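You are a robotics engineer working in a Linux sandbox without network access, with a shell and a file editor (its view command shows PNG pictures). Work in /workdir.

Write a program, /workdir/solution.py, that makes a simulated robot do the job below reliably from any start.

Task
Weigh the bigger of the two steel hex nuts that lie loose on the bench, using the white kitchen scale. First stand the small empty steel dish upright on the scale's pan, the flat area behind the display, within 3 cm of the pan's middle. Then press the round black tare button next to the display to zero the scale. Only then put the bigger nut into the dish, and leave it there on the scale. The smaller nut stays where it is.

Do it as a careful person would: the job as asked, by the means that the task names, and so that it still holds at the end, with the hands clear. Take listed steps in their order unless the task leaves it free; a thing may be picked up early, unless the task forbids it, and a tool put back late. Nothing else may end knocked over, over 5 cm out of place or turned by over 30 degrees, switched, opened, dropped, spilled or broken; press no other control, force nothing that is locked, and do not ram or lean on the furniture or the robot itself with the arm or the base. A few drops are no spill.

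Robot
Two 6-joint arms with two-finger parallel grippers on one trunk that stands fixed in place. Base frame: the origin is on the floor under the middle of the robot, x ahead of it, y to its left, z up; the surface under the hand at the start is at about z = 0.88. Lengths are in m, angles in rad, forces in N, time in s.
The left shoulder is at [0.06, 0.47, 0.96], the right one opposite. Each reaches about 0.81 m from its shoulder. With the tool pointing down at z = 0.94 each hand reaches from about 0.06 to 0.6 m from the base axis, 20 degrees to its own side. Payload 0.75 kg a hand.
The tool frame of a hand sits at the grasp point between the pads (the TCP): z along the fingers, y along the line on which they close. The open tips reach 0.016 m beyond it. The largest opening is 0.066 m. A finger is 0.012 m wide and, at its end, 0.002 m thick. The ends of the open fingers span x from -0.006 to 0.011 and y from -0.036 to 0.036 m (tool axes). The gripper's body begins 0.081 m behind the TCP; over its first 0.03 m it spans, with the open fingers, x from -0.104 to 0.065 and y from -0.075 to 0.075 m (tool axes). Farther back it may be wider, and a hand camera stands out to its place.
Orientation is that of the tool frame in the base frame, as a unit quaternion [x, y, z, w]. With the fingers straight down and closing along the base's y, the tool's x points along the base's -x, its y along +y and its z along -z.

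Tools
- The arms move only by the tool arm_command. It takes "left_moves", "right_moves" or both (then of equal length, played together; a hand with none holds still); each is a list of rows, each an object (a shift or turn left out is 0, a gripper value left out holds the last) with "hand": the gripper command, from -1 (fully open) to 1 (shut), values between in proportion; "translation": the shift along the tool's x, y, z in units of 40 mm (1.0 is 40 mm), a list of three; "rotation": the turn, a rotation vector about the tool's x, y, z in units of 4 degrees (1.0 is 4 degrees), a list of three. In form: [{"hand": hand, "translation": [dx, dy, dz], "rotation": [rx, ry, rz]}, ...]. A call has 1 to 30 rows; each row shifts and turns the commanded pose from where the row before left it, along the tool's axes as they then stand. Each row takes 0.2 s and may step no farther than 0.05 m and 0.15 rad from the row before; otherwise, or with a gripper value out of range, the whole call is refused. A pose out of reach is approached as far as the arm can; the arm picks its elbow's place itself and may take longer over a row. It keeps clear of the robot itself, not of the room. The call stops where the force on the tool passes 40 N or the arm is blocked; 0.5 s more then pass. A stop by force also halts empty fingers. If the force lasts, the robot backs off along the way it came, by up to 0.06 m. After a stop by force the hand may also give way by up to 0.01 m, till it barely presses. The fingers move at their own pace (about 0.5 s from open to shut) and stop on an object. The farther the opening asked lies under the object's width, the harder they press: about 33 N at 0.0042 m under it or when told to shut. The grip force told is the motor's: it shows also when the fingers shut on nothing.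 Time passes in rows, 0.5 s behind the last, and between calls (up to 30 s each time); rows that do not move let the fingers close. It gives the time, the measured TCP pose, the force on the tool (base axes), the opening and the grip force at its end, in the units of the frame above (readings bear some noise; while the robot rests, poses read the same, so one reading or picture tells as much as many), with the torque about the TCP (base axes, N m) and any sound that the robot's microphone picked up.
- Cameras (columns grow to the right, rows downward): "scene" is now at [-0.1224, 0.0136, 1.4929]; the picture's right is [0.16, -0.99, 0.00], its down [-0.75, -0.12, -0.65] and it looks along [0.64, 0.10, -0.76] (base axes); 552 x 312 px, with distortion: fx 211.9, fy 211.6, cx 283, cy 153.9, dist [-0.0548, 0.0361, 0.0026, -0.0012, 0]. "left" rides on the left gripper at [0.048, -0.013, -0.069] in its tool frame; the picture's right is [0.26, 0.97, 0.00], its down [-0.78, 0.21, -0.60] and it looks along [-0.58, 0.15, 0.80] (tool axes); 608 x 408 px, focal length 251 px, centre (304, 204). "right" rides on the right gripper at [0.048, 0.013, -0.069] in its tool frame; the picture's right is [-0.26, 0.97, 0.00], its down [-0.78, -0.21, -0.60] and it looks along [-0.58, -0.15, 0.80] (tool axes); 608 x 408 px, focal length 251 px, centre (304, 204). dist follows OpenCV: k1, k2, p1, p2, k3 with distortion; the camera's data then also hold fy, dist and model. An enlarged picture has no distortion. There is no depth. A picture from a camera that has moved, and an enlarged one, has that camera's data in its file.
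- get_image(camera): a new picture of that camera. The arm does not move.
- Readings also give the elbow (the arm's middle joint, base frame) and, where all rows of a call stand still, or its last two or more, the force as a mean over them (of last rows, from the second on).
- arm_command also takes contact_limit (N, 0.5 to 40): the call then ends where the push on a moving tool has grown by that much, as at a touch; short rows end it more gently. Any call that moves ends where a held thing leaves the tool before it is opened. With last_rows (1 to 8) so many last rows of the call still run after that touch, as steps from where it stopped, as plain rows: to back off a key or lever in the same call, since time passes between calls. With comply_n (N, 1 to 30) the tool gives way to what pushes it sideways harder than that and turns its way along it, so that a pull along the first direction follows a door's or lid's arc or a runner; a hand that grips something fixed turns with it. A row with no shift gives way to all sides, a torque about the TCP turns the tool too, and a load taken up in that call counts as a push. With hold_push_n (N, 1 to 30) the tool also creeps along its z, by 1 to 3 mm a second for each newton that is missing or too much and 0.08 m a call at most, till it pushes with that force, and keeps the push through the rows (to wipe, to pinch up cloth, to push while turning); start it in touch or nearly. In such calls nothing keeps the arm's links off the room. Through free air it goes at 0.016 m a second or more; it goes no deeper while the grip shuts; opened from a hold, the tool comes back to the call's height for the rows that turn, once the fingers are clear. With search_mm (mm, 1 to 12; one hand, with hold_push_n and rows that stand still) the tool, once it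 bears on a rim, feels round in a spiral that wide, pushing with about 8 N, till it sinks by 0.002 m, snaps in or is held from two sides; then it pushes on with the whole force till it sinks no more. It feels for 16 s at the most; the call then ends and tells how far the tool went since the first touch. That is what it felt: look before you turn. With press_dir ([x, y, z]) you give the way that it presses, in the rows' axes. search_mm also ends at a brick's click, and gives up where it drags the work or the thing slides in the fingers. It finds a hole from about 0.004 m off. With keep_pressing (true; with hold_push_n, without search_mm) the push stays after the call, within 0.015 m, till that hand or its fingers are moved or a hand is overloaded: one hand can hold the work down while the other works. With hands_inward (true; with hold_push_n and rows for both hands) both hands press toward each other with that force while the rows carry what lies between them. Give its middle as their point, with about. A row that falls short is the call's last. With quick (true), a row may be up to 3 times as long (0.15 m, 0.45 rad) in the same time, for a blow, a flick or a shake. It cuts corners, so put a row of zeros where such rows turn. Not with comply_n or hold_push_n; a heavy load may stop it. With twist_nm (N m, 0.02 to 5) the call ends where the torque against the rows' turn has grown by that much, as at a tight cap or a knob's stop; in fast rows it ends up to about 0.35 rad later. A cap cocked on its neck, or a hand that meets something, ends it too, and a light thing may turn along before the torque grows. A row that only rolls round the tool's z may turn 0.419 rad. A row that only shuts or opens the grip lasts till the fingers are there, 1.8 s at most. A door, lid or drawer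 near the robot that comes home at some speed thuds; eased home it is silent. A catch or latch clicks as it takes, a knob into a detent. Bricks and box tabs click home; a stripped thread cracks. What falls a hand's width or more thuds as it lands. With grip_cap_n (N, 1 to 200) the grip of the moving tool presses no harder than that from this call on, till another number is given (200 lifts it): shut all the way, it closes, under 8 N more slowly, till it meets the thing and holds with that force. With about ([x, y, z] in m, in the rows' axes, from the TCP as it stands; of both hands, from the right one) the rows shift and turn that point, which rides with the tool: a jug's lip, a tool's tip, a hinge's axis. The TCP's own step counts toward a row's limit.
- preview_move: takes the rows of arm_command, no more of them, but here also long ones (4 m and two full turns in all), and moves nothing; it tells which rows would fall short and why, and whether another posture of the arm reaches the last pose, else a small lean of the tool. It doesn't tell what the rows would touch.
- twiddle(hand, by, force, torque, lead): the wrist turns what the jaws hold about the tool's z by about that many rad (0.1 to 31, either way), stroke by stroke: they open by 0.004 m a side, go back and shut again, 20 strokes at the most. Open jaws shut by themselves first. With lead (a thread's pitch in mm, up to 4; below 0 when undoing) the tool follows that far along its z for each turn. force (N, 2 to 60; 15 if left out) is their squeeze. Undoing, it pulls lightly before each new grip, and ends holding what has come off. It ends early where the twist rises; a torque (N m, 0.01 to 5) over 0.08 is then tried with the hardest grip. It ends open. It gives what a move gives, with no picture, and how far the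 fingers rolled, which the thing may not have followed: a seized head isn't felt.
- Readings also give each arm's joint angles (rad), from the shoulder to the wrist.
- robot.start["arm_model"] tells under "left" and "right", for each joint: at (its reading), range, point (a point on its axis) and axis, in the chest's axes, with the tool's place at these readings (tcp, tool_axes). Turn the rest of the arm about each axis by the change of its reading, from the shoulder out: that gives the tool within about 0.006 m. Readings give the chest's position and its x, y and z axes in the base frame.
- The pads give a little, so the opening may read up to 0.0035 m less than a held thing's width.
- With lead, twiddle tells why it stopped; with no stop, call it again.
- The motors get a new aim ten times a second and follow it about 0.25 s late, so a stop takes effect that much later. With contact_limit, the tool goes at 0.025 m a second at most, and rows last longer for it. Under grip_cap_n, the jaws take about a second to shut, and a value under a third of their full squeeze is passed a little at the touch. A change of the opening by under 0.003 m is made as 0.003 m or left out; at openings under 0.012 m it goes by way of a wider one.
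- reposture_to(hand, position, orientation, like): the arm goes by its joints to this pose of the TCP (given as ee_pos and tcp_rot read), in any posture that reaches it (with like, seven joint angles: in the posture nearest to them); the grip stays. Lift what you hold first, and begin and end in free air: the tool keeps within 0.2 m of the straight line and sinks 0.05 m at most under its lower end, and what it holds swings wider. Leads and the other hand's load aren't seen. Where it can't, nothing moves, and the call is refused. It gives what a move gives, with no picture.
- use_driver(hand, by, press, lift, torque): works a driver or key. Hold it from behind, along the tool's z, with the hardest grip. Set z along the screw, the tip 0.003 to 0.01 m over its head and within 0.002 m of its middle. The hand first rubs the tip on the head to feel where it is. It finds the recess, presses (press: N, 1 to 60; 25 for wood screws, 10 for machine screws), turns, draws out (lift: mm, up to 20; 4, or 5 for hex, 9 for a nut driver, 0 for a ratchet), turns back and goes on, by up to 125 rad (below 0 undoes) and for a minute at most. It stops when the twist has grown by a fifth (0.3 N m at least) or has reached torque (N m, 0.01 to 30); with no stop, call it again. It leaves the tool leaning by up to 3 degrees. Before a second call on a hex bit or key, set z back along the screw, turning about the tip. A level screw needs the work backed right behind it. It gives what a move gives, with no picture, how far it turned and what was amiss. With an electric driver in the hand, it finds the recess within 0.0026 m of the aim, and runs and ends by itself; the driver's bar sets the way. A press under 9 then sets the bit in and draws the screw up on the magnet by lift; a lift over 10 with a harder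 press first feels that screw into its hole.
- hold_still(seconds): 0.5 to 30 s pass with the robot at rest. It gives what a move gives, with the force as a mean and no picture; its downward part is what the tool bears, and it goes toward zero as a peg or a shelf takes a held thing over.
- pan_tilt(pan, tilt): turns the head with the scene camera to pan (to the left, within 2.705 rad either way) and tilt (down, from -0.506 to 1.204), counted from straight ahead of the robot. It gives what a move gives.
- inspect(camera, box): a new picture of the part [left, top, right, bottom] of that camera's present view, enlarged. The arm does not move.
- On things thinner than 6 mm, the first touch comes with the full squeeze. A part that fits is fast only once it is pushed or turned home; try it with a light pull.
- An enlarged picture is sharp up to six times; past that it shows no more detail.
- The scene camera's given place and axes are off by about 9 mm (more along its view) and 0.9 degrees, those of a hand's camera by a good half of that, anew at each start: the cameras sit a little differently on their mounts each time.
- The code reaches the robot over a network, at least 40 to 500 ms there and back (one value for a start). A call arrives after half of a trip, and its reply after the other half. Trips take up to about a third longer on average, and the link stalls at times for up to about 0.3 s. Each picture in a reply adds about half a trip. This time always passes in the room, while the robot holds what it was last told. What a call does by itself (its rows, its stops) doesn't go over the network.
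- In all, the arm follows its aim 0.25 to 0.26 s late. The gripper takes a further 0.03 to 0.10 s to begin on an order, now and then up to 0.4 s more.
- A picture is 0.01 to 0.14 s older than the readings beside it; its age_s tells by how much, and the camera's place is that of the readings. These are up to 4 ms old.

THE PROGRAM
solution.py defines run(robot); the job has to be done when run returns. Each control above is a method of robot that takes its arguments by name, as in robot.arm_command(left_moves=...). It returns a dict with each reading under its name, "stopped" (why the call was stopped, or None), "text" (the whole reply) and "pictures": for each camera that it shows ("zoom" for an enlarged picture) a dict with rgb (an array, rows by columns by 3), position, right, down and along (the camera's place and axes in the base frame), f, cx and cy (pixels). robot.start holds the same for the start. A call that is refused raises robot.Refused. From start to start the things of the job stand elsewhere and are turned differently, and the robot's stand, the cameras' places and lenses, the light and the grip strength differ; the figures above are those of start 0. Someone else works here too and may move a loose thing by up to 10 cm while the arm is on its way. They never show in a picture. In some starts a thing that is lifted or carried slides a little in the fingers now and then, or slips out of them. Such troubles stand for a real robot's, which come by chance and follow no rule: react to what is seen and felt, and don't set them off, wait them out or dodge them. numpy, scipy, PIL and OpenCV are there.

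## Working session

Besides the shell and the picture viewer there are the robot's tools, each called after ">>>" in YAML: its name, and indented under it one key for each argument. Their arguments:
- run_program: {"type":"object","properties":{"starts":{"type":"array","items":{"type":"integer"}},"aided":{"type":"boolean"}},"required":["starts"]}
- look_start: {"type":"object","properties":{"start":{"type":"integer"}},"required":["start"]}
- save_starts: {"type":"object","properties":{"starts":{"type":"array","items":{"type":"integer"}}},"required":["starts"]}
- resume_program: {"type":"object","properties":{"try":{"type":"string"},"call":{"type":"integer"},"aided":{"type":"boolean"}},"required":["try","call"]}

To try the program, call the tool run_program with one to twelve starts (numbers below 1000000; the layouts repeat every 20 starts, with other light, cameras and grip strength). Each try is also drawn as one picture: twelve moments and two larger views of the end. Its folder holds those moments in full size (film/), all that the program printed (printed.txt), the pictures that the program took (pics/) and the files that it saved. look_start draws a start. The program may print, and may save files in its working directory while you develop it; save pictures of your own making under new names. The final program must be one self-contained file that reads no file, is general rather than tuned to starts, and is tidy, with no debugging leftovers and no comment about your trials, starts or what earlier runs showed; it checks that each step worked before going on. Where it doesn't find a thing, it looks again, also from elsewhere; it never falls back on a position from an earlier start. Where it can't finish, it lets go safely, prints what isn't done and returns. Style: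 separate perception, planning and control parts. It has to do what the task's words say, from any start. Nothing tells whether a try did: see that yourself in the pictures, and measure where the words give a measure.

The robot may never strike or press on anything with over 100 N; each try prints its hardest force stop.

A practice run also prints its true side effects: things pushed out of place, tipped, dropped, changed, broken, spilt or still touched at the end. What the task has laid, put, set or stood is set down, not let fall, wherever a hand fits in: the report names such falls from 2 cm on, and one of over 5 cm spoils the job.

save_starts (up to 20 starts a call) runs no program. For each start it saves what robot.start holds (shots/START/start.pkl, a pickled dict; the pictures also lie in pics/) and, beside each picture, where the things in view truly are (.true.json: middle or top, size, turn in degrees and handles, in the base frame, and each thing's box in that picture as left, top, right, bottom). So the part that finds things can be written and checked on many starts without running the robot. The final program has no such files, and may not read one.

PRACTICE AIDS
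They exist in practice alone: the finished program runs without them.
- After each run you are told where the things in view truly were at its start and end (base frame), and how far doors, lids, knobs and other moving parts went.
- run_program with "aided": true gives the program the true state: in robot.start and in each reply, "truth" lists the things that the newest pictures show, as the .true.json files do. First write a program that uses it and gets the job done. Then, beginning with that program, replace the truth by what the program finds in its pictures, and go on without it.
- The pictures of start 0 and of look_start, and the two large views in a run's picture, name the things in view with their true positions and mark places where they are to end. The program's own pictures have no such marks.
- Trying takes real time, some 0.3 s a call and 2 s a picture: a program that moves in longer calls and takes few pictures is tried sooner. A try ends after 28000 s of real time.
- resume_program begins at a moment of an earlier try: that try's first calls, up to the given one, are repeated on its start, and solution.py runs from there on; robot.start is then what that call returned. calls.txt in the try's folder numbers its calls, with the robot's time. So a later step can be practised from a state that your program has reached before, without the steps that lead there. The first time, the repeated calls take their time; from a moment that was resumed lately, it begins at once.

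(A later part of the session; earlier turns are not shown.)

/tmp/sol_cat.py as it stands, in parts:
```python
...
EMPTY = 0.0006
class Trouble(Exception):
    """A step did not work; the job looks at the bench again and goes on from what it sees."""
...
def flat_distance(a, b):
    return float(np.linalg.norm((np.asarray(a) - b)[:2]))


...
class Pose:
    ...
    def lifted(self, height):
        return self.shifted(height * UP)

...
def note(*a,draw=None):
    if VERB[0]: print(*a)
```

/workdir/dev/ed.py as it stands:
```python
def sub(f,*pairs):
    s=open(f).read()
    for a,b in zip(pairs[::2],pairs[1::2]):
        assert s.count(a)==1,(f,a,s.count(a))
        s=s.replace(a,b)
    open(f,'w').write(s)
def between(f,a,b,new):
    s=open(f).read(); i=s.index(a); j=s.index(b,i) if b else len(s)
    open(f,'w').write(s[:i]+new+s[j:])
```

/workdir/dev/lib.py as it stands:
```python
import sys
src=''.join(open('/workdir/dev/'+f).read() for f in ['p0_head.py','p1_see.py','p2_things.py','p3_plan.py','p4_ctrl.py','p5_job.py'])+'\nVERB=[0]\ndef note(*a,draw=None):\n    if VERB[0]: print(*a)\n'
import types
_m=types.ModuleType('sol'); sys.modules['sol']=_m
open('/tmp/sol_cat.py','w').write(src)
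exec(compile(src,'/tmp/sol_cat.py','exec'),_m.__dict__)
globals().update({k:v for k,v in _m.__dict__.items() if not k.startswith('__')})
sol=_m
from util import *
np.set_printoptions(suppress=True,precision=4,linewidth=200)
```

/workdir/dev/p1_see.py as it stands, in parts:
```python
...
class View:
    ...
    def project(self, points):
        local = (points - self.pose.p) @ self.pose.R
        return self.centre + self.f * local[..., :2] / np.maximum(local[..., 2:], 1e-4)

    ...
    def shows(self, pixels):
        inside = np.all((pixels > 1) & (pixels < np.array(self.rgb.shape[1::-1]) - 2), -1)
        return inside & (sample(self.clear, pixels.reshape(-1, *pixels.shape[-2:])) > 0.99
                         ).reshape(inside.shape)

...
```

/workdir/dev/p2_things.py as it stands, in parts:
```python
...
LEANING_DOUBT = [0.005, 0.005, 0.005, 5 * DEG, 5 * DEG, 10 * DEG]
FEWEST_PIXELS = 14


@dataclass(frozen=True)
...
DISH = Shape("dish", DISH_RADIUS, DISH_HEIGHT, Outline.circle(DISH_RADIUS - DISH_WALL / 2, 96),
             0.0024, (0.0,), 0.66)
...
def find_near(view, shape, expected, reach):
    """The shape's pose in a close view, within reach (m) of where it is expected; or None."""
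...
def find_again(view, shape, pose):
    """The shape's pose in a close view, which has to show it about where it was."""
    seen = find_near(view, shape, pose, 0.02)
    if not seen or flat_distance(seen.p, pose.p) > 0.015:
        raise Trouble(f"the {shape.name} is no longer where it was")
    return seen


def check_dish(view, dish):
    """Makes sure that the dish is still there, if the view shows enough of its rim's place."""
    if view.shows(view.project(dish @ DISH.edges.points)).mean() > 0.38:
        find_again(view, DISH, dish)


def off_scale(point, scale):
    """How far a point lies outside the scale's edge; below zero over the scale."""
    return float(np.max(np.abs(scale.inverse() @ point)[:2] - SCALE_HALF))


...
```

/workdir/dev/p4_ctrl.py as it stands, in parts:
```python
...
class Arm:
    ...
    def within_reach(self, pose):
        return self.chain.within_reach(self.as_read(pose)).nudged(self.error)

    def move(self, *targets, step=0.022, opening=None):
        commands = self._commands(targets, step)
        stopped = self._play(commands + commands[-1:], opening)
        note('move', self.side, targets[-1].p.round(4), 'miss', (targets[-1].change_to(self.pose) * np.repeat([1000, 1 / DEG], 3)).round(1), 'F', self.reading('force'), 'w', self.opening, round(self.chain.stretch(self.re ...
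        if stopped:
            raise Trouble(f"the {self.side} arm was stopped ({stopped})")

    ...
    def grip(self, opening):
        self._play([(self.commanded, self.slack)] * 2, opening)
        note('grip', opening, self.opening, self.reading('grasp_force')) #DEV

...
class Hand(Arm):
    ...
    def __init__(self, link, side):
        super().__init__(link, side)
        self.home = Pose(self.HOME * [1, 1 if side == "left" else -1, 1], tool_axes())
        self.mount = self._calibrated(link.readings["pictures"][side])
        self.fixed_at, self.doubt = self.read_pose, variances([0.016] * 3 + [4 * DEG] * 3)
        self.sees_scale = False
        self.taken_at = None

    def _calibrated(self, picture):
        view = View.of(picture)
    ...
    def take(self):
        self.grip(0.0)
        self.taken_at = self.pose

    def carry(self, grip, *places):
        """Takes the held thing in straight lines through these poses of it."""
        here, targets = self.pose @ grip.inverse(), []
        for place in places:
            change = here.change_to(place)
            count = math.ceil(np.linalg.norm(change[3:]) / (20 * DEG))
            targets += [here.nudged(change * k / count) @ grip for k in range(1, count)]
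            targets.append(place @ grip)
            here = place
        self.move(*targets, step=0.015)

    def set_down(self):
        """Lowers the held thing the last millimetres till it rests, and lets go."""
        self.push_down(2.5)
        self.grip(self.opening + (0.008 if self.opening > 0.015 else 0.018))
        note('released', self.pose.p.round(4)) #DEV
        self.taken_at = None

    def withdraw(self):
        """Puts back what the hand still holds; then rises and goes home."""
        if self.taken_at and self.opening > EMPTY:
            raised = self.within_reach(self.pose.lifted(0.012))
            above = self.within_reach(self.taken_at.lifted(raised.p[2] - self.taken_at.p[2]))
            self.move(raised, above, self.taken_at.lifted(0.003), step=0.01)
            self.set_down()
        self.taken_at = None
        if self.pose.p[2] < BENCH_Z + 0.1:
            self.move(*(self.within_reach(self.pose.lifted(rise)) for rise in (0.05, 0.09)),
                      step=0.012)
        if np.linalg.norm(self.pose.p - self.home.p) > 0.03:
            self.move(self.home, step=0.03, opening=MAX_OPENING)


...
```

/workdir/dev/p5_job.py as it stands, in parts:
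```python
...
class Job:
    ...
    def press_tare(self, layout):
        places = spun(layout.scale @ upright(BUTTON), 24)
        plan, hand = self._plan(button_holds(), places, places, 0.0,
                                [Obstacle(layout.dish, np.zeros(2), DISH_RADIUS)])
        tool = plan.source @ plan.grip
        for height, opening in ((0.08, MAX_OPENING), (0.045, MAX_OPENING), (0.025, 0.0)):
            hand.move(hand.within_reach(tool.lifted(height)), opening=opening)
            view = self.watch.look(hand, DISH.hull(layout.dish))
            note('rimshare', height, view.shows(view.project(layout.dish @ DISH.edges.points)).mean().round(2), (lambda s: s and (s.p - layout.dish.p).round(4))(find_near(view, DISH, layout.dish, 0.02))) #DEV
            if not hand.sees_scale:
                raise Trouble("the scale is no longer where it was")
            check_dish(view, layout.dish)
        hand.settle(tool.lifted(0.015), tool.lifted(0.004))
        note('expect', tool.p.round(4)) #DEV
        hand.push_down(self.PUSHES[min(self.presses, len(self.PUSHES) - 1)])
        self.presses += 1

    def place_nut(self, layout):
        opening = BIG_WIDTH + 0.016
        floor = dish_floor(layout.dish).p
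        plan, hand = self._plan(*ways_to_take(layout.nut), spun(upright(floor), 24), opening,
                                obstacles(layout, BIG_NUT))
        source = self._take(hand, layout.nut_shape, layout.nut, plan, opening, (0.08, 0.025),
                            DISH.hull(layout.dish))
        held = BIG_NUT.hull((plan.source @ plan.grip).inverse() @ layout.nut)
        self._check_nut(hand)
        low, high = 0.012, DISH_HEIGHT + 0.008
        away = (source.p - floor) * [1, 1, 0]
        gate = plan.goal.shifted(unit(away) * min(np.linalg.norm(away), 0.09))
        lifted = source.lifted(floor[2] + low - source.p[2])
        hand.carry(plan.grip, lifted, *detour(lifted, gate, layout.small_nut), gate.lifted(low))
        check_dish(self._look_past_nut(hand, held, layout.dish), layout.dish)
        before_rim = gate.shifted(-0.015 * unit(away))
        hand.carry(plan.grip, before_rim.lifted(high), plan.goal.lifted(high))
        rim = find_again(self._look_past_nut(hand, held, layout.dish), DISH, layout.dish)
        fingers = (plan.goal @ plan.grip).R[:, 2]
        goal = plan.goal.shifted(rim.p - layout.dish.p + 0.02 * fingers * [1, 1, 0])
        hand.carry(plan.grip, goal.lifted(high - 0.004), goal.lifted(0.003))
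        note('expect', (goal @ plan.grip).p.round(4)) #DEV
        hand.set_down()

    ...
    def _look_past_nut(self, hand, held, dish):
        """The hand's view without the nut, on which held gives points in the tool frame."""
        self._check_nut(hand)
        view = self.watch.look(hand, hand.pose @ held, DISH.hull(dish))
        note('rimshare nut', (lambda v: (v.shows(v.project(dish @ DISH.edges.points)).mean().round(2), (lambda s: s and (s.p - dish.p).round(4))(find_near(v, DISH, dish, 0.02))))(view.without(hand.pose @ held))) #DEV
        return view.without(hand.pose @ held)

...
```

```bash
cd /workdir/dev && cat p1_see.py p3_plan.py; cat build.sh ed.py wrap.py x_resume.py
```

```text
# ================================================================================== perception

def sample(image, pixels):
    pixels = np.clip(pixels, -1e4, 1e4).astype(np.float32)
    return cv2.remap(image, pixels[..., 0], pixels[..., 1], cv2.INTER_LINEAR,
                     borderMode=cv2.BORDER_REPLICATE)


def blur(image, sigma):
    return cv2.GaussianBlur(image, (0, 0), sigma)


def disc(radius):
    return cv2.getStructuringElement(cv2.MORPH_ELLIPSE, (2 * radius + 1,) * 2)


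@dataclass
class View:
    """An undistorted picture and its camera; clear marks the pixels that nothing hides, and
    doubt is the covariance of the camera's pose."""
    rgb: np.ndarray
    pose: Pose
    f: float
    centre: np.ndarray
    clear: np.ndarray
    doubt: np.ndarray = None

    @staticmethod
    def of(picture):
        axes = np.column_stack([picture[axis] for axis in ("right", "down", "along")])
        pose = Pose(np.array(picture["position"], float), Rotation.from_matrix(axes).as_matrix())
        rgb = blur(picture["rgb"].astype(np.float32), 0.6)
        centre = np.array([picture["cx"], picture["cy"]]) - 0.5
        return View(rgb, pose, picture["f"], centre, np.ones(rgb.shape[:2], np.float32))

    def project(self, points):
        local = (points - self.pose.p) @ self.pose.R
        return self.centre + self.f * local[..., :2] / np.maximum(local[..., 2:], 1e-4)

    def on_level(self, pixels, z):
        flat = (np.asarray(pixels) - self.centre) / self.f
        rays = np.concatenate([flat, np.ones_like(flat[..., :1])], -1) @ self.pose.R.T
        return self.pose.p + rays * (z - self.pose.p[2]) / rays[..., 2:]

    def shows(self, pixels):
        inside = np.all((pixels > 1) & (pixels < np.array(self.rgb.shape[1::-1]) - 2), -1)
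        return inside & (sample(self.clear, pixels.reshape(-1, *pixels.shape[-2:])) > 0.99
                         ).reshape(inside.shape)

    def colours(self, points):
        """The picture's colours at a raster of points in the room, and which of them it shows."""
        pixels = self.project(points)
        return sample(self.rgb, pixels), self.shows(pixels)

    def pixels_per_m(self, point):
        return self.f / ((point - self.pose.p) @ self.pose.R[:, 2])

    def without(self, *things):
        """The same view with what lies behind these things masked; each is given by points."""
        hidden = np.zeros(self.clear.shape, np.uint8)
        for points in things:
            hull = cv2.convexHull(np.clip(self.project(points), -1e4, 1e4).astype(np.int32))
            cv2.fillConvexPoly(hidden, hull, 1)
        return replace(self, clear=self.clear * (cv2.dilate(hidden, disc(4)) == 0))

    def without_dark(self):
        """The same view with the robot's own black parts masked."""
        level = self.rgb.max(2)
        dark = (level < 0.42 * np.percentile(level, 80)).astype(np.uint8)
        _, labels, stats, _ = cv2.connectedComponentsWithStats(dark)
        big = (stats[:, cv2.CC_STAT_AREA] > 0.02 * dark.size)[labels] & (dark > 0)
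        hidden = cv2.dilate(big.astype(np.uint8), disc(3))
        return replace(self, clear=self.clear * (hidden == 0))


def warmth(rgb):
    """About 0.7 on wood and near zero on steel and white, in any light."""
    return np.log((rgb[..., 0] + 4) / (rgb[..., 2] + 4))


def in_picture(view, outline):
    """The pixels of an outline's points, and its directions and outward normals there."""
    pixels = view.project(outline.points)
    along = unit(view.project(outline.points + 1e-4 * outline.tangents) - pixels)
    return pixels, along, along[:, ::-1] * [-1, 1]


def find_edges(view, outline, reach, signed):
    """The strongest edge within reach pixels of each outline point, across the outline.

    With signed, only edges count that are brighter in blue on the inside.
    Returns the edges' pixels, the outline's outward normals and the edges' contrasts.
    """
    pixels, along, normals = in_picture(view, outline)
    offsets = np.arange(-reach - 1, reach + 1.01, 0.5)
    across = pixels[:, None] + offsets[:, None] * normals[:, None]
    profile = sum(sample(view.rgb, across + k * along[:, None]) for k in (-1, 0, 1)) / 3
    step = (profile[:, :-2] - profile[:, 2:]) / (profile[:, :-2] + profile[:, 2:] + 20).mean(
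        -1, keepdims=True) * 2
    contrast = step[..., 2] if signed else np.linalg.norm(step, axis=-1) / math.sqrt(3)
    shown = view.shows(across)
    contrast = np.where(shown[:, :-2] & shown[:, 2:], contrast, 0)
    offsets = offsets[1:-1]
    best = 1 + np.argmax(contrast[:, 1:-1] * (1 - 0.3 * (offsets[1:-1] / reach) ** 2), 1)
    before, peak, after = (contrast[np.arange(len(best)), best + k] for k in (-1, 0, 1))
    fine = np.clip(0.5 * (after - before) / np.maximum(2 * peak - before - after, 1e-6), -1, 1)
    found = pixels + (offsets[best] + 0.5 * fine)[:, None] * normals
    return found, normals, np.where(view.shows(pixels), np.maximum(peak, 1e-6), 0)


@dataclass
class Fit:
    """A fitted change with its covariance; shown is the share of the outline that is in view,
    and support the share of that which lies on edges."""
    change: np.ndarray
    covariance: np.ndarray
    shown: float
    support: float


def variances(spread):
    return np.diag(np.square(spread))


def fit_outline(model, covariance, reaches, signed=False, faintest=0.025):
    """Finds the change of a model's numbers that lays its outline on a picture's edges.

    model(change) gives the view and the outline; covariance says how far the numbers may be off.
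    """
    spread = np.linalg.cholesky(covariance)
    scaled, identity = np.zeros(len(spread)), np.eye(len(spread))

    def misses(values):
        view, outline = model(spread @ values)
        return np.sum((view.project(outline.points) - found) * normals, 1)

    for reach in reaches:
        found, normals, contrast = find_edges(*model(spread @ scaled), reach, signed)
        usable = contrast > faintest
        for tolerance in np.array([0.6, 0.3, 0.2]) * reach:
            miss = misses(scaled)
            slopes = np.column_stack([(misses(scaled + 0.01 * axis) - miss) / 0.01
                                      for axis in identity])
            weights = usable / (1 + (miss / tolerance) ** 2) ** 2 / max(tolerance, 1.0) ** 2
            left = np.linalg.inv(slopes.T @ (weights[:, None] * slopes) + identity)
            scaled = scaled - left @ (slopes.T @ (weights * miss) + scaled)
    on_edge = usable & (np.abs(misses(scaled)) < 0.5 * reaches[-1])
    shown = contrast > 0
    return Fit(spread @ scaled, spread @ left @ spread.T, shown.mean(),
               on_edge.sum() / max(shown.sum(), 1))


# ---------------------------------------------------------------- the fingers and the bench map

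def finger_outlines(opening):
    """The far corners of the two fingertips, and the edges that meet there."""
    tips, outlines = np.array([[TIP_X, side * opening / 2, TIP_Z] for side in (-1, 1)]), []
    for side, tip in zip((-1, 1), tips):
        edges = (Outline.line(tip + [TIP_WIDTH, 0, 0], tip, 10, 0.2)
                 + Outline.line(tip, tip + 0.014 * FINGER_EDGE * [1, side, 1], 14, 0.1))
        outlines.append(edges if side < 0 else edges.flipped())
    return tips, outlines


def calibrate_on_fingers(view, opening):
    """The hand camera's true pose in the tool frame, or None; the view holds its nominal one."""
    tips, fingers = finger_outlines(opening)
    dark = (1 - view.rgb.max(2) / (0.7 * np.percentile(view.rgb.max(2), 75))).clip(0, 0.5) * 2
    shifts = np.moveaxis(np.mgrid[-50:51, -50:51], 0, -1)
    corners = []
    for finger, tip in zip(fingers, tips):
        pixels, _, normals = in_picture(view, finger)
        score = sum(sample(dark, shifts + outside) - sample(dark, shifts + inside)
                    for outside, inside in zip(pixels + 3 * normals, pixels - 3 * normals))
        corners.append(view.project(tip) + shifts.reshape(-1, 2)[np.argmax(blur(score, 1.5))])
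    shift = least_squares(lambda s: (view.project(tips - s) - corners).ravel(),
                          np.zeros(3), x_scale=0.01).x
    rough = view.pose.shifted(shift)
    fit = fit_outline(lambda c: (replace(view, pose=rough.nudged(c)), fingers[0] + fingers[1]),
                      variances([0.003] * 3 + [0.6 * DEG] * 3), (5, 3, 2),
                      signed=True, faintest=0.1)
    good = fit.support > 0.85 and np.linalg.norm(shift) < 0.03
    return rough.nudged(fit.change) if good else None


def top_down(views, grid, z):
    """The level z as seen from straight above, pieced together from views, and where it shows."""
    points = grid.points(z)
    image, shown = np.zeros(grid.shape + (3,), np.float32), np.zeros(grid.shape, bool)
    for view in views:
        colours, here = view.colours(points)
        new = here & ~shown
        if (here & shown).sum() > 200:
            colours = colours * np.median(image[here & shown] / (colours[here & shown] + 1e-3), 0)
        image[new] = colours[new]
        shown |= here
    return image, shown


def wooden(image, shown):
    warm = warmth(blur(image, 1.0))
    bright = image[..., 0] > 0.3 * np.percentile(image[shown][:, 0], 75)
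    other = shown & ~((warm > 0.45 * np.percentile(warm[shown], 70)) & bright)
    return shown & (cv2.morphologyEx(other.astype(np.uint8), cv2.MORPH_OPEN, disc(2)) == 0)


class BenchMap:
    """The knots and scratches of the bench, by which a hand camera finds its own pose."""
    PATCH, FEWEST = 9, 7
    OWN_DOUBT = variances([0.002] * 3 + [0.25 * DEG] * 3)

    def __init__(self, views, grid):
        self.grid = grid
        self.grain, self.usable = self._grain(views)

    def _grain(self, views):
        image, shown = top_down(views, self.grid, BENCH_Z)
        if shown.sum() < 1000:
            return np.zeros(self.grid.shape, np.float32), np.zeros(self.grid.shape, bool)
        wood = cv2.erode(wooden(image, shown).astype(np.uint8), disc(2)).astype(np.float32)
        level = np.log(image[..., 1] + 10) * wood
        fine, coarse = (blur(level, s) / (blur(wood, s) + 1e-4) for s in (1.0, 4.0))
        usable = cv2.erode(wood, disc(self.PATCH - 3), borderValue=0) > 0
        return (np.tanh((fine - coarse) / 0.08) * wood).astype(np.float32), usable

    def _matches(self, view, search):
        """Marks on the bench, and the pixels at which the view shows them."""
        grain, usable = self._grain([view])
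        distances = np.linalg.norm(self.grid.points(BENCH_Z) - view.pose.p, axis=-1)
        near = distances < 2.2 * (view.pose.p[2] - BENCH_Z) + 0.03
        marks = np.where(usable & near & self.usable, cv2.cornerMinEigenVal(grain, 9), 0)
        cells = np.argwhere((marks == cv2.dilate(marks, disc(6))) & (marks > 0))
        cells = cells[np.argsort(-marks[tuple(cells.T)])][:150]
        size, wide = self.PATCH, self.PATCH + search
        grain, known = np.pad(grain, size), np.pad(self.grain, wide)
        on_map, in_view = [], []
        for row, col in cells:
            score = cv2.matchTemplate(known[row:row + 2 * wide + 1, col:col + 2 * wide + 1],
                                      grain[row:row + 2 * size + 1, col:col + 2 * size + 1],
                                      cv2.TM_CCOEFF_NORMED)
            r, c = np.unravel_index(np.argmax(score), score.shape)
            if score[r, c] > 0.6 and 0 < r < 2 * search and 0 < c < 2 * search:
                fine = [0.5 * (s[2] - s[0]) / max(2 * s[1] - s[0] - s[2], 1e-6)
                        for s in (score[r - 1:r + 2, c], score[r, c - 1:c + 2])]
                on_map.append(np.array([row + r, col + c]) - search + fine)
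                in_view.append((row, col))
        return (self.grid.place(np.reshape(on_map, (-1, 2)), BENCH_Z),
                view.project(self.grid.place(np.reshape(in_view, (-1, 2)), BENCH_Z)))

    def _consensus(self, view, points, pixels):
        """Those of the matches that agree on one pose of the camera."""
        if len(points) < self.FEWEST:
            return points, pixels
        lens = np.array([[view.f, 0, view.centre[0]], [0, view.f, view.centre[1]], [0, 0, 1]])
        found, _, _, agree = cv2.solvePnPRansac(
            points, pixels, lens, None, iterationsCount=1500, reprojectionError=2.5,
            confidence=0.9999, flags=cv2.SOLVEPNP_AP3P)
        agree = agree.ravel() if found else []
        return points[agree], pixels[agree]

    def locate(self, view):
        """The view with its camera's pose corrected, or None if it shows too few known marks."""
        spread, guess, scaled = np.linalg.cholesky(view.doubt), view.pose, np.zeros(6)
        shift, tilt = np.sqrt(np.diag(view.doubt)).reshape(2, 3).max(1)
        first = 3.5 * (shift + tilt * (guess.p[2] - BENCH_Z)) / self.grid.step
        for search in (int(np.clip(first, 10, 36)), 8, 3):
            points, pixels = self._consensus(view, *self._matches(view, search))
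            if len(points) < self.FEWEST:
                return None

            def misses(values):
                trial = replace(view, pose=guess.nudged(spread @ values))
                return np.r_[(trial.project(points) - pixels).ravel() / 1.2, values]

            fit = least_squares(misses, scaled, loss="soft_l1", f_scale=1.5)
            scaled = fit.x
            view = replace(view, pose=guess.nudged(spread @ scaled))
        doubt = spread @ np.linalg.inv(fit.jac.T @ fit.jac) @ spread.T
        note('locate', len(points), (np.sqrt(np.diag(doubt)) * np.repeat([1000, 1 / DEG], 3)).round(1), scaled.round(1)) #DEV
        return replace(view, doubt=doubt + self.OWN_DOUBT) if np.abs(scaled).max() < 4 else None


# ==================================================================================== planning

MOST_STRETCH = 0.975
PITCHES = np.array([0, 8, 16, 24, 32]) * DEG


class Chain:
    """An arm's kinematics, from the model that the robot gives."""

    def __init__(self, model, chest):
        self.used = [k for k, axis in enumerate(model["axis"]) if np.any(axis)]
        self.rest, axes, points = (np.array(model[key], float)[self.used]
                                   for key in ("at", "axis", "point"))
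        self.axes, self.points = unit(axes), points + chest
        self.tool = Pose(np.add(model["tcp"], chest),
                         Rotation.from_matrix(np.transpose(model["tool_axes"])).as_matrix())
        self.shoulder, elbow, wrist = self.points[[1, 2, 4]]
        self.span = np.linalg.norm(elbow - self.shoulder) + np.linalg.norm(wrist - elbow)
        self.wrist = self.tool.inverse() @ wrist

    def forward(self, joints):
        """The tool's pose and its Jacobian."""
        frame, axes, points = Pose(np.zeros(3), np.eye(3)), [], []
        turns = turn(self.axes * (joints - self.rest)[:, None])
        for axis, point, R in zip(self.axes, self.points, turns):
            axes.append(frame.R @ axis)
            points.append(frame @ point)
            frame = frame @ Pose(point - R @ point, R)
        pose = frame @ self.tool
        return pose, np.hstack([np.cross(axes, pose.p - points), axes]).T

    def solve(self, pose, joints):
        """The joint angles near these that bring the tool as close to the pose as can be."""
        for _ in range(40):
            reached, jacobian = self.forward(joints)
            miss = reached.change_to(pose)
            if np.abs(miss).max() < 1e-5:
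                break
            step = np.linalg.solve(jacobian.T @ jacobian + 1e-4 * np.eye(6), jacobian.T @ miss)
            joints = joints + step / max(1, np.abs(step).max() / 0.4)
        return joints

    def stretch(self, pose):
        """The wrist's distance from the shoulder, as a share of the most that the arm gives."""
        return np.linalg.norm(pose @ self.wrist - self.shoulder) / self.span

    def outreach(self, pose):
        return flat_distance(pose @ self.wrist, self.shoulder)

    def within_reach(self, pose):
        """The pose, drawn level towards the shoulder as far as the arm's length needs it."""
        while self.stretch(pose) > MOST_STRETCH:
            pose = pose.shifted(-0.003 * heading(self.bearing(pose.p)))
        return pose

    def bearing(self, point):
        return math.atan2(*(point - self.shoulder)[1::-1])

    def effort(self, pose):
        """How awkward a pose is for the arm: outstretched, or with the wrist turned far."""
        stretch = self.stretch(pose.lifted(0.05))
        twist = wrapped(facing(pose) - self.bearing(pose.p))
        if stretch > MOST_STRETCH or abs(twist) > 110 * DEG:
            return math.inf
        return (max(stretch - 0.9, 0) / 0.035) ** 2 + (twist / (70 * DEG)) ** 2


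def tool_axes(pitch=0.0, roll=0.0):
    """Fingers down and closing along y, their tips swung along x by pitch and along y by roll."""
    return turn([roll, 0, 0]) @ turn([0, -pitch, 0]) @ np.diag([-1.0, 1.0, -1.0])


def facing(tool):
    """The heading that the hand's camera looks towards."""
    return yaw_of(tool) + math.pi


def holds_at(finger_point, point, pitches=PITCHES, roll=0.0, lead=0.0):
    """Poses of the tool in a thing's frame that have finger_point (in its own frame) at point,
    each with its cost. Pitched fingers are moved ahead, so that they are over the point at the
    height lead."""
    holds = []
    for pitch in pitches:
        axes, ahead = tool_axes(pitch, roll), np.array([lead * math.tan(pitch), 0, 0])
        holds.append((Pose(point + ahead - axes @ finger_point, axes), (pitch / (20 * DEG)) ** 2))
    return holds


def dish_holds(depth=0.02):
    """The fingers pinch the sloping wall, this far under the rim."""
    wall = DISH_RADIUS - DISH_WALL / 2 - depth * math.tan(DISH_SLOPE)
    return [hold for side in (-1, 1) for hold in holds_at(
        TIP_MIDDLE, [0, -side * wall, -depth], roll=side * DISH_SLOPE, lead=0.007)]


def button_holds():
    return holds_at(TIP_CORNER, [-0.003, 0, 0], PITCHES[1:])


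def nut_holds(tip_height, offsets):
    """The fingertips are this far over the nut's underside, and this far off its middle."""
    return [(tool, cost + (offset / 0.003) ** 2) for offset in offsets for tool, cost in holds_at(
        TIP_CORNER, [offset - TIP_WIDTH / 2, 0, tip_height - BIG_NUT.height], lead=0.005)]


def ways_to_take(nut):
    """The holds for the bigger nut, and the poses of a flat nut that they refer to."""
    if lean_of(nut) < UPRIGHT:
        return nut_holds(0.0025, [0]), spun(nut, 6)
    hull, axis = BIG_NUT.hull(nut), nut.R[:, 2]
    stance = upright(np.r_[hull.mean(0)[:2], hull[:, 2].min() + BIG_NUT.height],
                     math.atan2(axis[1], axis[0]))
    return nut_holds(0.009, [-0.004, 0, 0.004]), spun(stance, 2)


def hand_surface(opening):
    """Points on the wedge-shaped fingers, the camera and the gripper's body, in the tool frame."""
    fingers = [[x, side * (opening / 2 + thick), TIP_Z - up]
               for side in (-1, 1) for up in np.linspace(0, 0.06, 9)
               for x in np.linspace(TIP_X - 0.36 * up, TIP_X + TIP_WIDTH + 0.3 * up, 3)
               for thick in (0, min(0.002 + 0.45 * up, 0.025))]
    camera = [[x, y, -0.054] for x in (0.035, 0.062) for y in (-0.025, 0, 0.025)]
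    body = [[x, y, -0.081] for x in (-0.104, 0, 0.065) for y in (-0.075, 0, 0.075)]
    return np.array(fingers + camera + body)


@dataclass
class Obstacle:
    """A block with round corners under the pose of its top."""
    top: Pose
    half: np.ndarray
    radius: float

    def distance(self, points):
        local = self.top.inverse() @ points
        beside = np.linalg.norm(np.maximum(np.abs(local[:, :2]) - self.half, 0), axis=1)
        return np.maximum(beside - self.radius, local[:, 2]).min()


def obstacles(layout, but):
    """What the hand must keep off while it takes the shape but."""
    things = ((DISH, layout.dish), (BIG_NUT, layout.nut), (SMALL_NUT, layout.small_nut))
    blocks = [Obstacle(pose, np.zeros(2), shape.radius) for shape, pose in things
              if pose and shape is not but]
    target = layout.dish if but is DISH else layout.nut
    if off_scale(target.p, layout.scale) > -0.005:
        blocks.append(Obstacle(layout.scale.lifted(BUTTON[2]), SCALE_HALF, 0.0))
    return blocks


def spun(pose, count):
    return [pose @ upright([0, 0, 0], yaw) for yaw in np.arange(count) * 2 * math.pi / count]


@dataclass
class Plan:
    """The tool's pose in the thing's frame, and that frame where it is taken and put down."""
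    cost: float
    grip: Pose
    source: Pose
    goal: Pose


def repetition(tool, tried):
    """The cost of a pose for being like those that were tried before."""
    changes = [tool.change_to(other) / np.repeat([0.02, 18 * DEG], 3) for other in tried]
    return sum(2 * math.exp(-change @ change) for change in changes)


def plan_transfer(effort, holds, sources, goals, opening, blocks, tried):
    """The easiest way for this arm to take a thing in one of sources and put it in one of goals."""
    surface = hand_surface(opening)

    def crowding(tool):
        gap = min((block.distance(tool @ surface) for block in blocks), default=math.inf)
        return (max(0.014 - gap, 0) / 0.003) ** 2

    turns = wrapped(np.subtract.outer(list(map(yaw_of, sources)), list(map(yaw_of, goals))))
    turning = np.where(np.abs(turns) < 130 * DEG, (turns / (90 * DEG)) ** 2, math.inf)
    plans = []
    for grip, cost in holds:
        take = [effort(tool) + crowding(tool) + repetition(tool, tried)
                for tool in (pose @ grip for pose in sources)]
        put = [effort(pose @ grip) for pose in goals]
        costs = cost + np.add.outer(take, put) + turning
        source, goal = np.unravel_index(np.argmin(costs), costs.shape)
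        plans.append(Plan(costs[source, goal], grip, sources[source], goals[goal]))
    return min(plans, key=lambda plan: plan.cost)


def short_of_scale(start, end, scale, gap):
    """The poses, none or one, at which the way from start to end last is this gap off the scale."""
    poses = [start.nudged(start.change_to(end) * share) for share in np.linspace(0.1, 1, 37)]
    return [pose for pose in poses if off_scale(pose.p, scale) > gap][-1:]


def detour(start, end, thing, gap=0.045):
    """The poses, none or one, by which the level way from start to end keeps a gap from thing."""
    if not thing:
        return []
    way, to_thing = ((pose.p - start.p) * [1, 1, 0] for pose in (end, thing))
    share = to_thing @ way / max(way @ way, 1e-9)
    aside = share * way - to_thing
    if not 0 < share < 1 or np.linalg.norm(aside) > gap:
        return []
    across = unit(np.cross(way, UP))
    return [start.shifted(to_thing + math.copysign(1.2 * gap, aside @ across) * across)]
#!/bin/bash
cd /workdir/dev
if [ "$1" = final ]; then cat p0_head.py p1_see.py p2_things.py p3_plan.py p4_ctrl.py p5_job.py | grep -v '#DEV' > ../solution.py
else cat p0_head.py p1_see.py p2_things.py p3_plan.py p4_ctrl.py p5_job.py $1 wrap.py > ../solution.py; fi
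python -c "import sys; sys.path.insert(0,'/workdir'); sys.dont_write_bytecode=True; import solution" && wc -l ../solution.py
def sub(f,*pairs):
    s=open(f).read()
    for a,b in zip(pairs[::2],pairs[1::2]):
        assert s.count(a)==1,(f,a,s.count(a))
        s=s.replace(a,b)
    open(f,'w').write(s)
def between(f,a,b,new):
    s=open(f).read(); i=s.index(a); j=s.index(b,i) if b else len(s)
    open(f,'w').write(s[:i]+new+s[j:])

# ---- development wrapper
import pickle as _pickle, os as _os
_notes=[]; _rec=None
def note(*a,draw=None):
    n=len(_rec.log)-1 if _rec else 0
    t=_rec.last.get('time_s',0) if _rec else 0
    _notes.append(f'[{n} {t:.0f}s] '+' '.join(str(x) for x in a))
    if draw and _rec:
        _rec.log[-1][1].setdefault('draw',[]).append(draw[0].project(draw[1].points))
class _Rec:
    def __init__(s,r): s._r=r; s.start=r.start; s.Refused=r.Refused; s.log=[('start',r.start,r.start)]; s.last=r.start; s.tag=''
    def __getattr__(s,n):
        f=getattr(s._r,n)
        def g(**k):
            r=f(**k)
            if 'left_ee_pos' in r: s.last=r
            q={a:b for a,b in r.items()}; q['args']=k; q['call']=n
            s.log.append((s.tag or n,q,{a:b for a,b in s.last.items() if a not in('text','pictures','truth','arm_model')})); return r
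        return g
_run=run
def run(robot):
    global _rec
    _rec=r=_Rec(robot); np.set_printoptions(suppress=True,precision=4,linewidth=200)
    try: _run(r)
    finally:
        open('notes.txt','w').write('\n'.join(_notes)+'\n')
        for _,q,_l in r.log:
            for p in q.get('pictures',{}).values():
                if isinstance(p['rgb'],np.ndarray) and q is not robot.start: p['rgb']=cv2.imencode('.png',p['rgb'])[1].tobytes()
        _pickle.dump(r.log,open('log.pkl','wb'))

_MODEL={'left': {'at': [1.04528, 0.23143, 0.0, 1.12905, 0.00035, 1.79455, 1.04371], 'range': [[-3.05433, 3.05433], [-1.81514, 1.22173], [0.0, 0.0], [0.03491, 3.10669], [-3.05433, 3.05433], [-1.8326, 2.19911], [-3.05433, 3.05433]], 'point': [[0.06, 0.47, -0.048], [0.06, 0.47, 0.0], [0.06, 0.47, 0.0], [0.1236, 0.3603, 0.2783], [0.2217, 0.1911, 0.3201], [0.2708, 0.1065, 0.341], [0.2701, 0.1077, 0.2362]], 'axis': [[0.0, 0.0, -1.0], [0.865, 0.5017, 0.0], [0.0, 0.0, 0.0], [0.865, 0.5017, 0.0], [-0.4907, 0.846, -0.2088], [0.8651, 0.5016, -0.0004], [0.007, -0.0114, 0.9999]], 'slides': [False, False, False, False, False, False, False], 'tcp': [0.2695, 0.1088, 0.1412], 'tool_axes': [[-1.0, 0.0008, 0.0062], [0.0009, 0.9999, 0.0114], [-0.0062, 0.0114, -0.9999]]}, 'right': {'at': [0.86464, 0.0555, 0.0, 1.3624, 0.00017, 1.73538, 0.86394], 'range': [[-3.05433, 3.05433], [-1.81514, 1.22173], [0.0, 0.0], [0.03491, 3.10669], [-3.05433, 3.05433], [-1.8326, 2.19911], [-3.05433, 3.05433]], 'point': [[0.06, -0.47, -0.0481], [0.06, -0.47, 0.0], [0.06, -0.47, 0.0], [0.1094, -0.4121, 0.2962], [0.2377, -0.2617, 0.3267], [0.3018, -0.1865, 0.3419], [0.301, -0.1874, 0.2372]], 'axis': [[0.0, 0.0, 1.0], [-0.7608, 0.649, 0.0], [0.0, 0.0, 0.0], [-0.7608, 0.649, 0.0], [0.6414, 0.752, 0.1522], [-0.7609, 0.6489, 0.0002], [-0.0079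, -0.0089, -0.9999]], 'slides': [False, False, False, False, False, False, False], 'tcp': [0.3003, -0.1883, 0.1422], 'tool_axes': [[-1.0, 0.0001, 0.0071], [0.0001, 1.0, -0.0089], [-0.0071, -0.0089, -0.9999]]}}
_init=Link.__init__
def _resumed(self,robot):
    _init(self,robot)
    self.readings.update(robot.hold_still(seconds=0.5)); self.readings['arm_model']=_MODEL
    self.readings['pictures']={side:self.picture(side) for side in ('left','right')}
Link.__init__=_resumed
```

```bash
cd /workdir/dev && cat t42.py; echo ------; cat t44.py; echo -----; cat sum.py stages.py sheet.py; ls /workdir; ls /workdir/tries 2>/dev/null | tail -15
```

```text
from lib import *
from replay import drawn
import json,glob,sys
from PIL import Image
def pic(run,n):
    f=glob.glob(f'../runs/{run}/pics/{n}.png')[0]
    j=json.load(open(f[:-3]+'json')); j['rgb']=np.array(Image.open(f).convert('RGB')); return j
def nominal(side):
    s=1 if side=='right' else -1
    ax=np.column_stack([[-.26*s,.97,0],[-.78,-.21*s,-.60],[-.58,-.15*s,.80]])
    return Pose(np.array([.048,.013*s,-.069]),Rotation.from_matrix(ax).as_matrix())
def in_tool(run,name,side,mount=None):
    v=View.of(pic(run,name)); tool=v.pose@nominal(side).inverse()
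    if mount is None: return calibrate_on_fingers(replace(v,pose=nominal(side)),0.066)
    return replace(v.without_dark(),pose=mount),tool
if __name__=='__main__':
    run='028_start201'; mount=in_tool(run,'000_right','right'); ims=[]
    for name in ('023_right','026_right'):
        v,tool=in_tool(run,name,'right',mount)
        print(name,'tool',tool.p,'z',tool.R[:,2])
        ident=pose_of(np.zeros(6))
        best=min(dish_holds(),key=lambda h:np.linalg.norm((h[0].R.T@UP)-(tool.R.T@UP)))[0]
        exp=best.inverse()
        d=find_held_dish(v,ident,exp)
        print(' expected',exp.p,' found',d and (exp.inverse()@d).p, d and rotation_vector((exp.inverse()@d).R)/DEG)
        ims.append(drawn(v,DISH.edges.placed(exp),*([DISH.edges.placed(d)] if d else [])))
    Image.fromarray(np.hstack(ims)).save('a.png')
------
from t42 import *
run='028_start208'; mount=in_tool(run,'000_right','right'); VERB[0]=1
Z=lambda n:View.of(pic(run,f'{n:03d}_zoom'))
tiles=[Z(n) for n in (6,7,8)]; rough=find_scale(tiles,Watch.AREA)
scale,off=fit_scale(Z(9),rough,Watch.MOUNT_DOUBT)
views=[replace(Z(n),pose=Z(n).pose@off) for n in (40,37,38,39)]
bench=BenchMap(views,Watch.AREA.up_to(scale.p[0]+SCALE_HALF[0],0.0015))
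dish=refine(replace(Z(41),pose=Z(41).pose@off),DISH,scale@upright(PAN+[.01,0,DISH_HEIGHT]),.001)
err=np.zeros(6); doubt=variances([.007]*3+[2*DEG]*3); ims=[]
for name in ('045_right','047_right','049_right'):
    v,tool=in_tool(run,name,'right',mount); print(name)
    v=replace(v,pose=tool.nudged(err)@mount,doubt=doubt).without(DISH.hull(dish))
    b=bench.locate(v); print(' bench',b and (v.pose.change_to(b.pose)*np.repeat([1e3,1/DEG],3)).round(2), b and (np.sqrt(np.diag(b.doubt))*np.repeat([1e3,1/DEG],3)).round(2))
    w=locate_on_scale(b or v,scale); u=w or b or v
    err=tool.change_to(u.pose@mount.inverse()); doubt=u.doubt+variances(np.repeat([.0014,.4*DEG],3))
-----
import sys,glob,re
pre=sys.argv[1]; keys=sys.argv[2].split(',') if len(sys.argv)>2 else ['TROUBLE','plan','held']
for d in sorted(glob.glob(f'/workdir/runs/{pre}_start*'),key=lambda s:int(s.split('start')[-1])):
    print('==',d.split('/')[-1])
    for l in open(d+'/notes.txt'):
        if any(re.search(r'\] '+k,l) for k in keys): print('  ',l.rstrip()[:150])
import sys,glob,json,re
from PIL import Image, ImageDraw
rows=[]
for d in sorted(glob.glob(f'../runs/{sys.argv[1]}_start*')):
    z=sorted(glob.glob(d+'/pics/*zoom.png')); n=[int(re.findall(r'(\d+)_zoom',f)[0]) for f in z]
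    js=[json.load(open(f[:-3]+'json')) for f in z]
    sel=[z[i] for i in range(3,len(z)) if abs(js[i]['f']/js[3]['f']-1)<0.2 and all(abs(js[i-3+k]['f']/js[k]['f']-1)<0.1 for k in range(3))]
    rows.append((d.split('_')[-1],sel))
w,h=200,128
S=Image.new('RGB',(w*max(len(r[1]) for r in rows),h*len(rows)))
for r,(name,sel) in enumerate(rows):
    for c,f in enumerate(sel):
        im=Image.open(f).convert('RGB').resize((w,h)); ImageDraw.Draw(im).text((2,2),name[5:]+' '+f.split('/')[-1][:3],fill=(0,0,255)); S.paste(im,(c*w,r*h))
S.save(sys.argv[2])
import sys,glob
from PIL import Image, ImageDraw
w,h=400,268
fs=[]
for a in sys.argv[1:]:
    if '_start' in a: run=a
    else: fs+=glob.glob(f'../runs/{run}/pics/{int(a):03d}_*.png')
S=Image.new('RGB',(w*3,h*((len(fs)+2)//3)))
for k,f in enumerate(fs):
    im=Image.open(f).convert('RGB').resize((w,h)); ImageDraw.Draw(im).text((2,2),f.split('/')[-3][9:]+' '+f.split('/')[-1],fill=(0,0,255)); S.paste(im,(k%3*w,k//3*h))
S.save('a.png')
dev
pics
runs
shots
solution.py
start0
```

```bash
cd /workdir/dev && python - <<'E'
from ed import *
# retrace on withdraw
sub('p4_ctrl.py',
"""        self.taken_at = None

    def _calibrated""","""        self.way = []

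    def _calibrated""",
"""        self.grip(0.0)
        self.taken_at = self.pose
""","""        self.grip(0.0)
        self.way = [self.pose]
""",
"""            here = place
        self.move(*targets, step=0.015)
""","""            here = place
        done = len(self.way)
        self.way += targets
        try:
            self.move(*targets, step=0.015)
        except Trouble:
            del self.way[done + nearest_leg(self.way[done - 1:], self.pose.p):]
            raise
""",
"""        note('released', self.pose.p.round(4)) #DEV
        self.taken_at = None
""","""        note('released', self.pose.p.round(4)) #DEV
        self.way = []
""",
'''        """Puts back what the hand still holds; then rises and goes home."""
        if self.taken_at and self.opening > EMPTY:
            raised = self.within_reach(self.pose.lifted(0.012))
            above = self.within_reach(self.taken_at.lifted(raised.p[2] - self.taken_at.p[2]))
            self.move(raised, above, self.taken_at.lifted(0.003), step=0.01)
            self.set_down()
        self.taken_at = None
''','''        """Takes what the hand still holds back the way it came; then rises and goes home."""
        while self.way and self.opening > EMPTY:
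            pose = self.way.pop()
            if self.way:
                self.move(pose, step=0.012)
            else:
                self.move(pose.lifted(0.003), step=0.008)
                self.set_down()
        self.way = []
''')
E
grep -n "taken_at" p*.py; cat lib.py; ls ../runs | tail -45; cat ../runs/028_start202/calls.txt | cut -c1-150 | sed -n 30,60p
```

```text
import sys
src=''.join(open('/workdir/dev/'+f).read() for f in ['p0_head.py','p1_see.py','p2_things.py','p3_plan.py','p4_ctrl.py','p5_job.py'])+'\nVERB=[0]\ndef note(*a,draw=None):\n    if VERB[0]: print(*a)\n'
import types
_m=types.ModuleType('sol'); sys.modules['sol']=_m
open('/tmp/sol_cat.py','w').write(src)
exec(compile(src,'/tmp/sol_cat.py','exec'),_m.__dict__)
globals().update({k:v for k,v in _m.__dict__.items() if not k.startswith('__')})
sol=_m
from util import *
np.set_printoptions(suppress=True,precision=4,linewidth=200)
020_start18
020_start7
020_start9
021_start10
021_start16
021_start3
022_start18
023_start100
023_start101
023_start102
023_start103
023_start104
023_start105
023_start106
023_start107
023_start108
023_start109
024_start110
024_start111
024_start112
024_start113
024_start114
024_start115
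024_start116
024_start117
024_start118
024_start119
025_start113
026_start103
026_start113
026_start115
026_start21
026_start22
026_start23
027_start115
028_start200
028_start201
028_start202
028_start203
028_start204
028_start205
028_start206
028_start207
028_start208
028_start209
30 41.6 s inspect
31 41.9 s inspect
32 42.3 s inspect
33 42.7 s inspect
34 43.7 s inspect
35 44.7 s inspect
36 49.9 s arm_command
37 50.1 s get_image
38 51.8 s arm_command
39 52.0 s get_image
40 53.4 s arm_command
41 53.6 s get_image
42 55.6 s arm_command
43 57.9 s arm_command
44 60.7 s arm_command
45 64.2 s arm_command
46 64.5 s inspect
47 64.8 s inspect
48 65.2 s inspect
49 65.6 s inspect
50 66.6 s inspect
51 67.5 s inspect
52 72.1 s arm_command
53 72.3 s get_image
54 74.1 s arm_command
55 74.4 s get_image
56 76.8 s arm_command
57 77.9 s arm_command
58 79.0 s arm_command
59 80.4 s arm_command
60 81.7 s arm_command
```

```bash
cd /workdir/dev && python - <<'E'
from ed import *
sub('p4_ctrl.py',
"""        done = len(self.way)
        self.way += targets
        try:
            self.move(*targets, step=0.015)
        except Trouble:
            del self.way[done + nearest_leg(self.way[done - 1:], self.pose.p):]
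            raise
""","""        self.way += targets
        self.move(*targets, step=0.015)
""",
'''        while self.way and self.opening > EMPTY:
            pose = self.way.pop()
            if self.way:
                self.move(pose, step=0.012)
            else:
                self.move(pose.lifted(0.003), step=0.008)
                self.set_down()
''','''        if self.way and self.opening > EMPTY:
            self.move(*way_back(self.way, self.pose.p), step=0.01)
            self.set_down()
''')
open('p3_plan.py','a').write('''

def way_back(way, point):
    """The poses that lead from a point on a way back to just over its start."""
    places = np.array([pose.p for pose in way + way[-1:]])
    off = np.linalg.norm(places - point, axis=1)
    leg = np.argmin(off[:-1] + off[1:] - np.linalg.norm(np.diff(places, axis=0), axis=1))
    return way[leg:0:-1] + [way[0].lifted(0.003)]
''')
between('p2_things.py','def check_dish','def off_scale','''def check_dish(view, dish):
    """Makes sure that the view shows neither the dish elsewhere nor its place without it."""
    in_view = view.shows(view.project(dish @ DISH.edges.points)).mean() > 0.38
    seen = find_near(view, DISH, dish, 0.02) or find_near(view, DISH, dish, 0.11)
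    note('check_dish', view.shows(view.project(dish @ DISH.edges.points)).mean().round(2), seen and (seen.p - dish.p).round(4)) #DEV
    if flat_distance(seen.p, dish.p) > MOVED if seen else in_view:
        raise Trouble("the dish is no longer where it was")


''')
sub('p2_things.py',"flat_distance(seen.p, pose.p) > 0.015","flat_distance(seen.p, pose.p) > MOVED","FEWEST_PIXELS = 14\n","FEWEST_PIXELS = 14\nMOVED = 0.015\n")
s=open('p5_job.py').read()
s=''.join(l for l in s.splitlines(True) if 'rimshare' not in l)
open('p5_job.py','w').write(s)
sub('p5_job.py',"        check_dish(self._look_past_nut(hand, held, layout.dish), layout.dish)\n","        self._look_past_nut(hand, held, layout.dish)\n")
E
./build.sh x_resume.py; sed -n 20,30p ../runs/028_start202/calls.txt
```

```text
1588 ../solution.py
20 23.3 s arm_command
21 23.5 s get_image
22 29.2 s arm_command
23 29.4 s get_image
24 29.9 s inspect
25 31.4 s arm_command
26 33.7 s arm_command
27 35.0 s arm_command
28 37.8 s arm_command
29 41.3 s arm_command
30 41.6 s inspect
```

>>> resume_program:
  try: "028_start202"
  call: 29

```text
start 202: the program ran to its end; ended at 177 s after 104 calls; force stops 0; side effects: none; picture: runs/029_start202/film.png
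truly, at the start (base frame, m): grit dish middle [0.311, -0.253, 0.898], turned -113.0 degrees; kitchen scale pan top [0.358, 0.06, 0.898], turned -90.0 degrees; kitchen scale tare button middle [0.254, 0.005, 0.899], slid to -0.0 (shut 0.0, open 0.002); m-sixteen hex nut middle [0.251, 0.201, 0.886], turned -7.0 degrees; kitchen scale middle [0.34, 0.06, 0.889], turned -90.0 degrees; plywood feeder base middle [0.52, -0.21, 0.886], turned -87.0 degrees; right wire nail middle [0.51, 0.155, 0.926], slid to 0.0 (shut 0.0, open 0.016); m-ten hex nut middle [0.36, 0.31, 0.884], turned -90.0 degrees; left wire nail middle [0.51, 0.225, 0.926], slid to 0.0 (shut 0.0, open 0.016); nailed rail middle [0.51, 0.19, 0.897], turned -90.0 degrees; beech makers plaque middle [0.51, -0.37, 0.887], turned -93.0 degrees; mesh vent frame middle [0.545, -0.01, 0.889], turned -92.0 degrees; right wood screw middle [0.51, 0.32, 0.925], slid to -0.0 (shut 0.0, open 0.018); beech peg middle [0.59, 0.19, 0.926], slid to 0.0 (shut 0.0, open 0.014); pegged joint middle [0.59, 0.19, 0.9], turned -90.0 degrees; glue gun switch middle [0.654, -0.26, 0.921], turned to -0.0 degrees (shut 0.0, open 60.0)
truly, at the end (base frame, m): grit dish middle [0.359, 0.061, 0.916], turned -95.0 degrees; kitchen scale pan top [0.358, 0.06, 0.898], turned -90.0 degrees; kitchen scale tare button middle [0.254, 0.005, 0.899], slid to -0.0 (shut 0.0, open 0.002); m-sixteen hex nut middle [0.358, 0.059, 0.908], turned 0.0 degrees; m-ten hex nut middle [0.36, 0.31, 0.884], turned -90.0 degrees; screwed cleat middle [0.51, 0.36, 0.897], turned -90.0 degrees; beech makers plaque middle [0.51, -0.37, 0.887], turned -93.0 degrees; nailed rail middle [0.51, 0.19, 0.897], turned -90.0 degrees; plywood feeder base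 middle [0.52, -0.21, 0.886], turned -87.0 degrees; old batten middle [0.585, 0.36, 0.897], turned -90.0 degrees; kitchen scale middle [0.34, 0.06, 0.889], turned -90.0 degrees; rough ramp board middle [0.33, -0.62, 0.889], turned 0.0 degrees; pegged joint middle [0.59, 0.19, 0.9], turned -90.0 degrees; rough spare door middle [0.535, 0.56, 0.886], turned -88.0 degrees; oak sample middle [0.56, -0.54, 0.892], turned 0.0 degrees; glue gun switch middle [0.654, -0.26, 0.921], turned to -0.0 degrees (shut 0.0, open 60.0)
truly, parts that move: kitchen scale tare button slides from 0 (shut) to 2 (open) mm: -0 at the start, -0 to 1.3 on the way, -0 at the end; right wire nail slides from 0 (shut) to 16 (open) mm: 0 at the start, 0 to 0 on the way, 0 at the end; left wire nail slides from 0 (shut) to 16 (open) mm: 0 at the start, 0 to 0 on the way, 0 at the end; right wood screw slides from 0 (shut) to 18 (open) mm: -0 at the start, -0 to -0 on the way, -0 at the end; beech peg slides from 0 (shut) to 14 (open) mm: 0 at the start, 0 to 0 on the way, 0 at the end; glue gun switch turns from 0 (shut) to 60 (open) degrees: -0 at the start, -0 to -0 on the way, -0 at the end; staple gun lever turns from 0 (shut) to 20 (open) degrees: -0 at the start, -0 to -0 on the way, -0 at the end; left wood screw slides from 0 (shut) to 18 (open) mm: -0 at the start, -0 to -0 on the way, -0 at the end
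Looking again: the dish is no longer where it was.
Looking again: the dish is no longer where it was.
Done: the bigger nut lies in the dish on the tared scale.
```

```bash
cd /workdir/dev && python sum.py 029 TROUBLE,plan,check_dish,LAYOUT,push,held,seen
```

```text
== 029_start202
   [13 45s] LAYOUT scale [0.3411 0.0595 0.898 ] zero False dish [0.3606 0.059  0.9338] 0.0016 nut [0.2523 0.2009 0.8934] small [0.361 0.31  0.888]
   [13 45s] plan left 0.17 yaws -60 -60 z [ 0.14  0.   -0.99]
   [15 54s] check_dish 0.53 [-0.0009 -0.0001  0.0022]
   [17 56s] check_dish 0.22 [-0.062  -0.0223  0.0008]
   [17 56s] TROUBLE the dish is no longer where it was
   [25 63s] LAYOUT scale [0.3411 0.0595 0.898 ] zero False dish [0.2979 0.0361 0.9341] 0.0654 nut [0.2523 0.2009 0.8934] small [0.361 0.31  0.888]
   [25 63s] plan left 0.04 yaws -50 -45 z [ 0.   -0.22 -0.98]
   [27 71s] seen [0.2972 0.0365 0.9344] 0.1
   [29 73s] seen [0.2999 0.0333 0.9327] 0.3
   [35 81s] held [ 3.8 -4.   0.8 -1.6 -1.6  3.2]
   [37 83s] held [ 1.3 -0.4 -0.7 -0.4  0.6  1. ]
   [40 88s] push 2.5 [ 0.5 -0.3 -4.1 -0.2 -0.3 -0.1] [0.393  0.0879 0.9283] F [3.1, -1.5, 6.4] None
   [49 95s] LAYOUT scale [0.3411 0.0595 0.898 ] zero False dish [0.3606 0.0602 0.9339] 0.0017 nut [0.2523 0.2009 0.8934] small [0.361 0.31  0.888]
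   [49 95s] plan right 0.17 yaws 75 75 z [ 0.14  0.   -0.99]
   [51 104s] check_dish 0.62 [-0.0015 -0.001   0.0011]
   [53 106s] check_dish 0.44 [-0.0014  0.0003 -0.0003]
   [55 107s] check_dish 0.17 [ 0.0911 -0.0703  0.0005]
   [55 107s] TROUBLE the dish is no longer where it was
   [63 114s] LAYOUT scale [0.3411 0.0595 0.898 ] zero False dish [0.3607 0.0602 0.934 ] 0.0017 nut [0.2523 0.2009 0.8934] small [0.361 0.31  0.888]
   [63 114s] plan right 0.45 yaws 45 60 z [ 0.14  0.   -0.99]
   [65 122s] check_dish 1.0 [-0.0011 -0.0002  0.0007]
   [67 124s] check_dish 1.0 [-0.0006  0.      0.0004]
   [69 126s] check_dish 0.09 None
   [73 134s] push 5 [ 1.7  2.8 -8.4  1.3 -0.7  0.1] [0.262  0.0123 0.9163] F [0.4, 0.7, 7.0] None
   [81 140s] LAYOUT scale [0.3411 0.0595 0.898 ] zero True dish [0.3607 0.0602 0.9339] 0.0017 nut [0.2523 0.2009 0.8934] small [0.361 0.31  0.888]
   [81 140s] plan left 0.19 yaws -67 -60 z [ 0.  0. -1.]
   [83 148s] seen [0.2518 0.2017 0.8942] 0.1
   [85 150s] seen [0.2516 0.2024 0.8922] 0.0
   [95 167s] push 2.5 [-0.1 -0.2 -4.8  0.   0.   0.2] [0.3606 0.0541 0.9206] F [3.2, -3.6, 6.9] None
   [104 174s] LAYOUT scale [0.3411 0.0595 0.898 ] zero False dish [0.3607 0.0602 0.9338] 0.0017 nut [0.3631 0.059  0.9114] small [0.361 0.31  0.888]
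```

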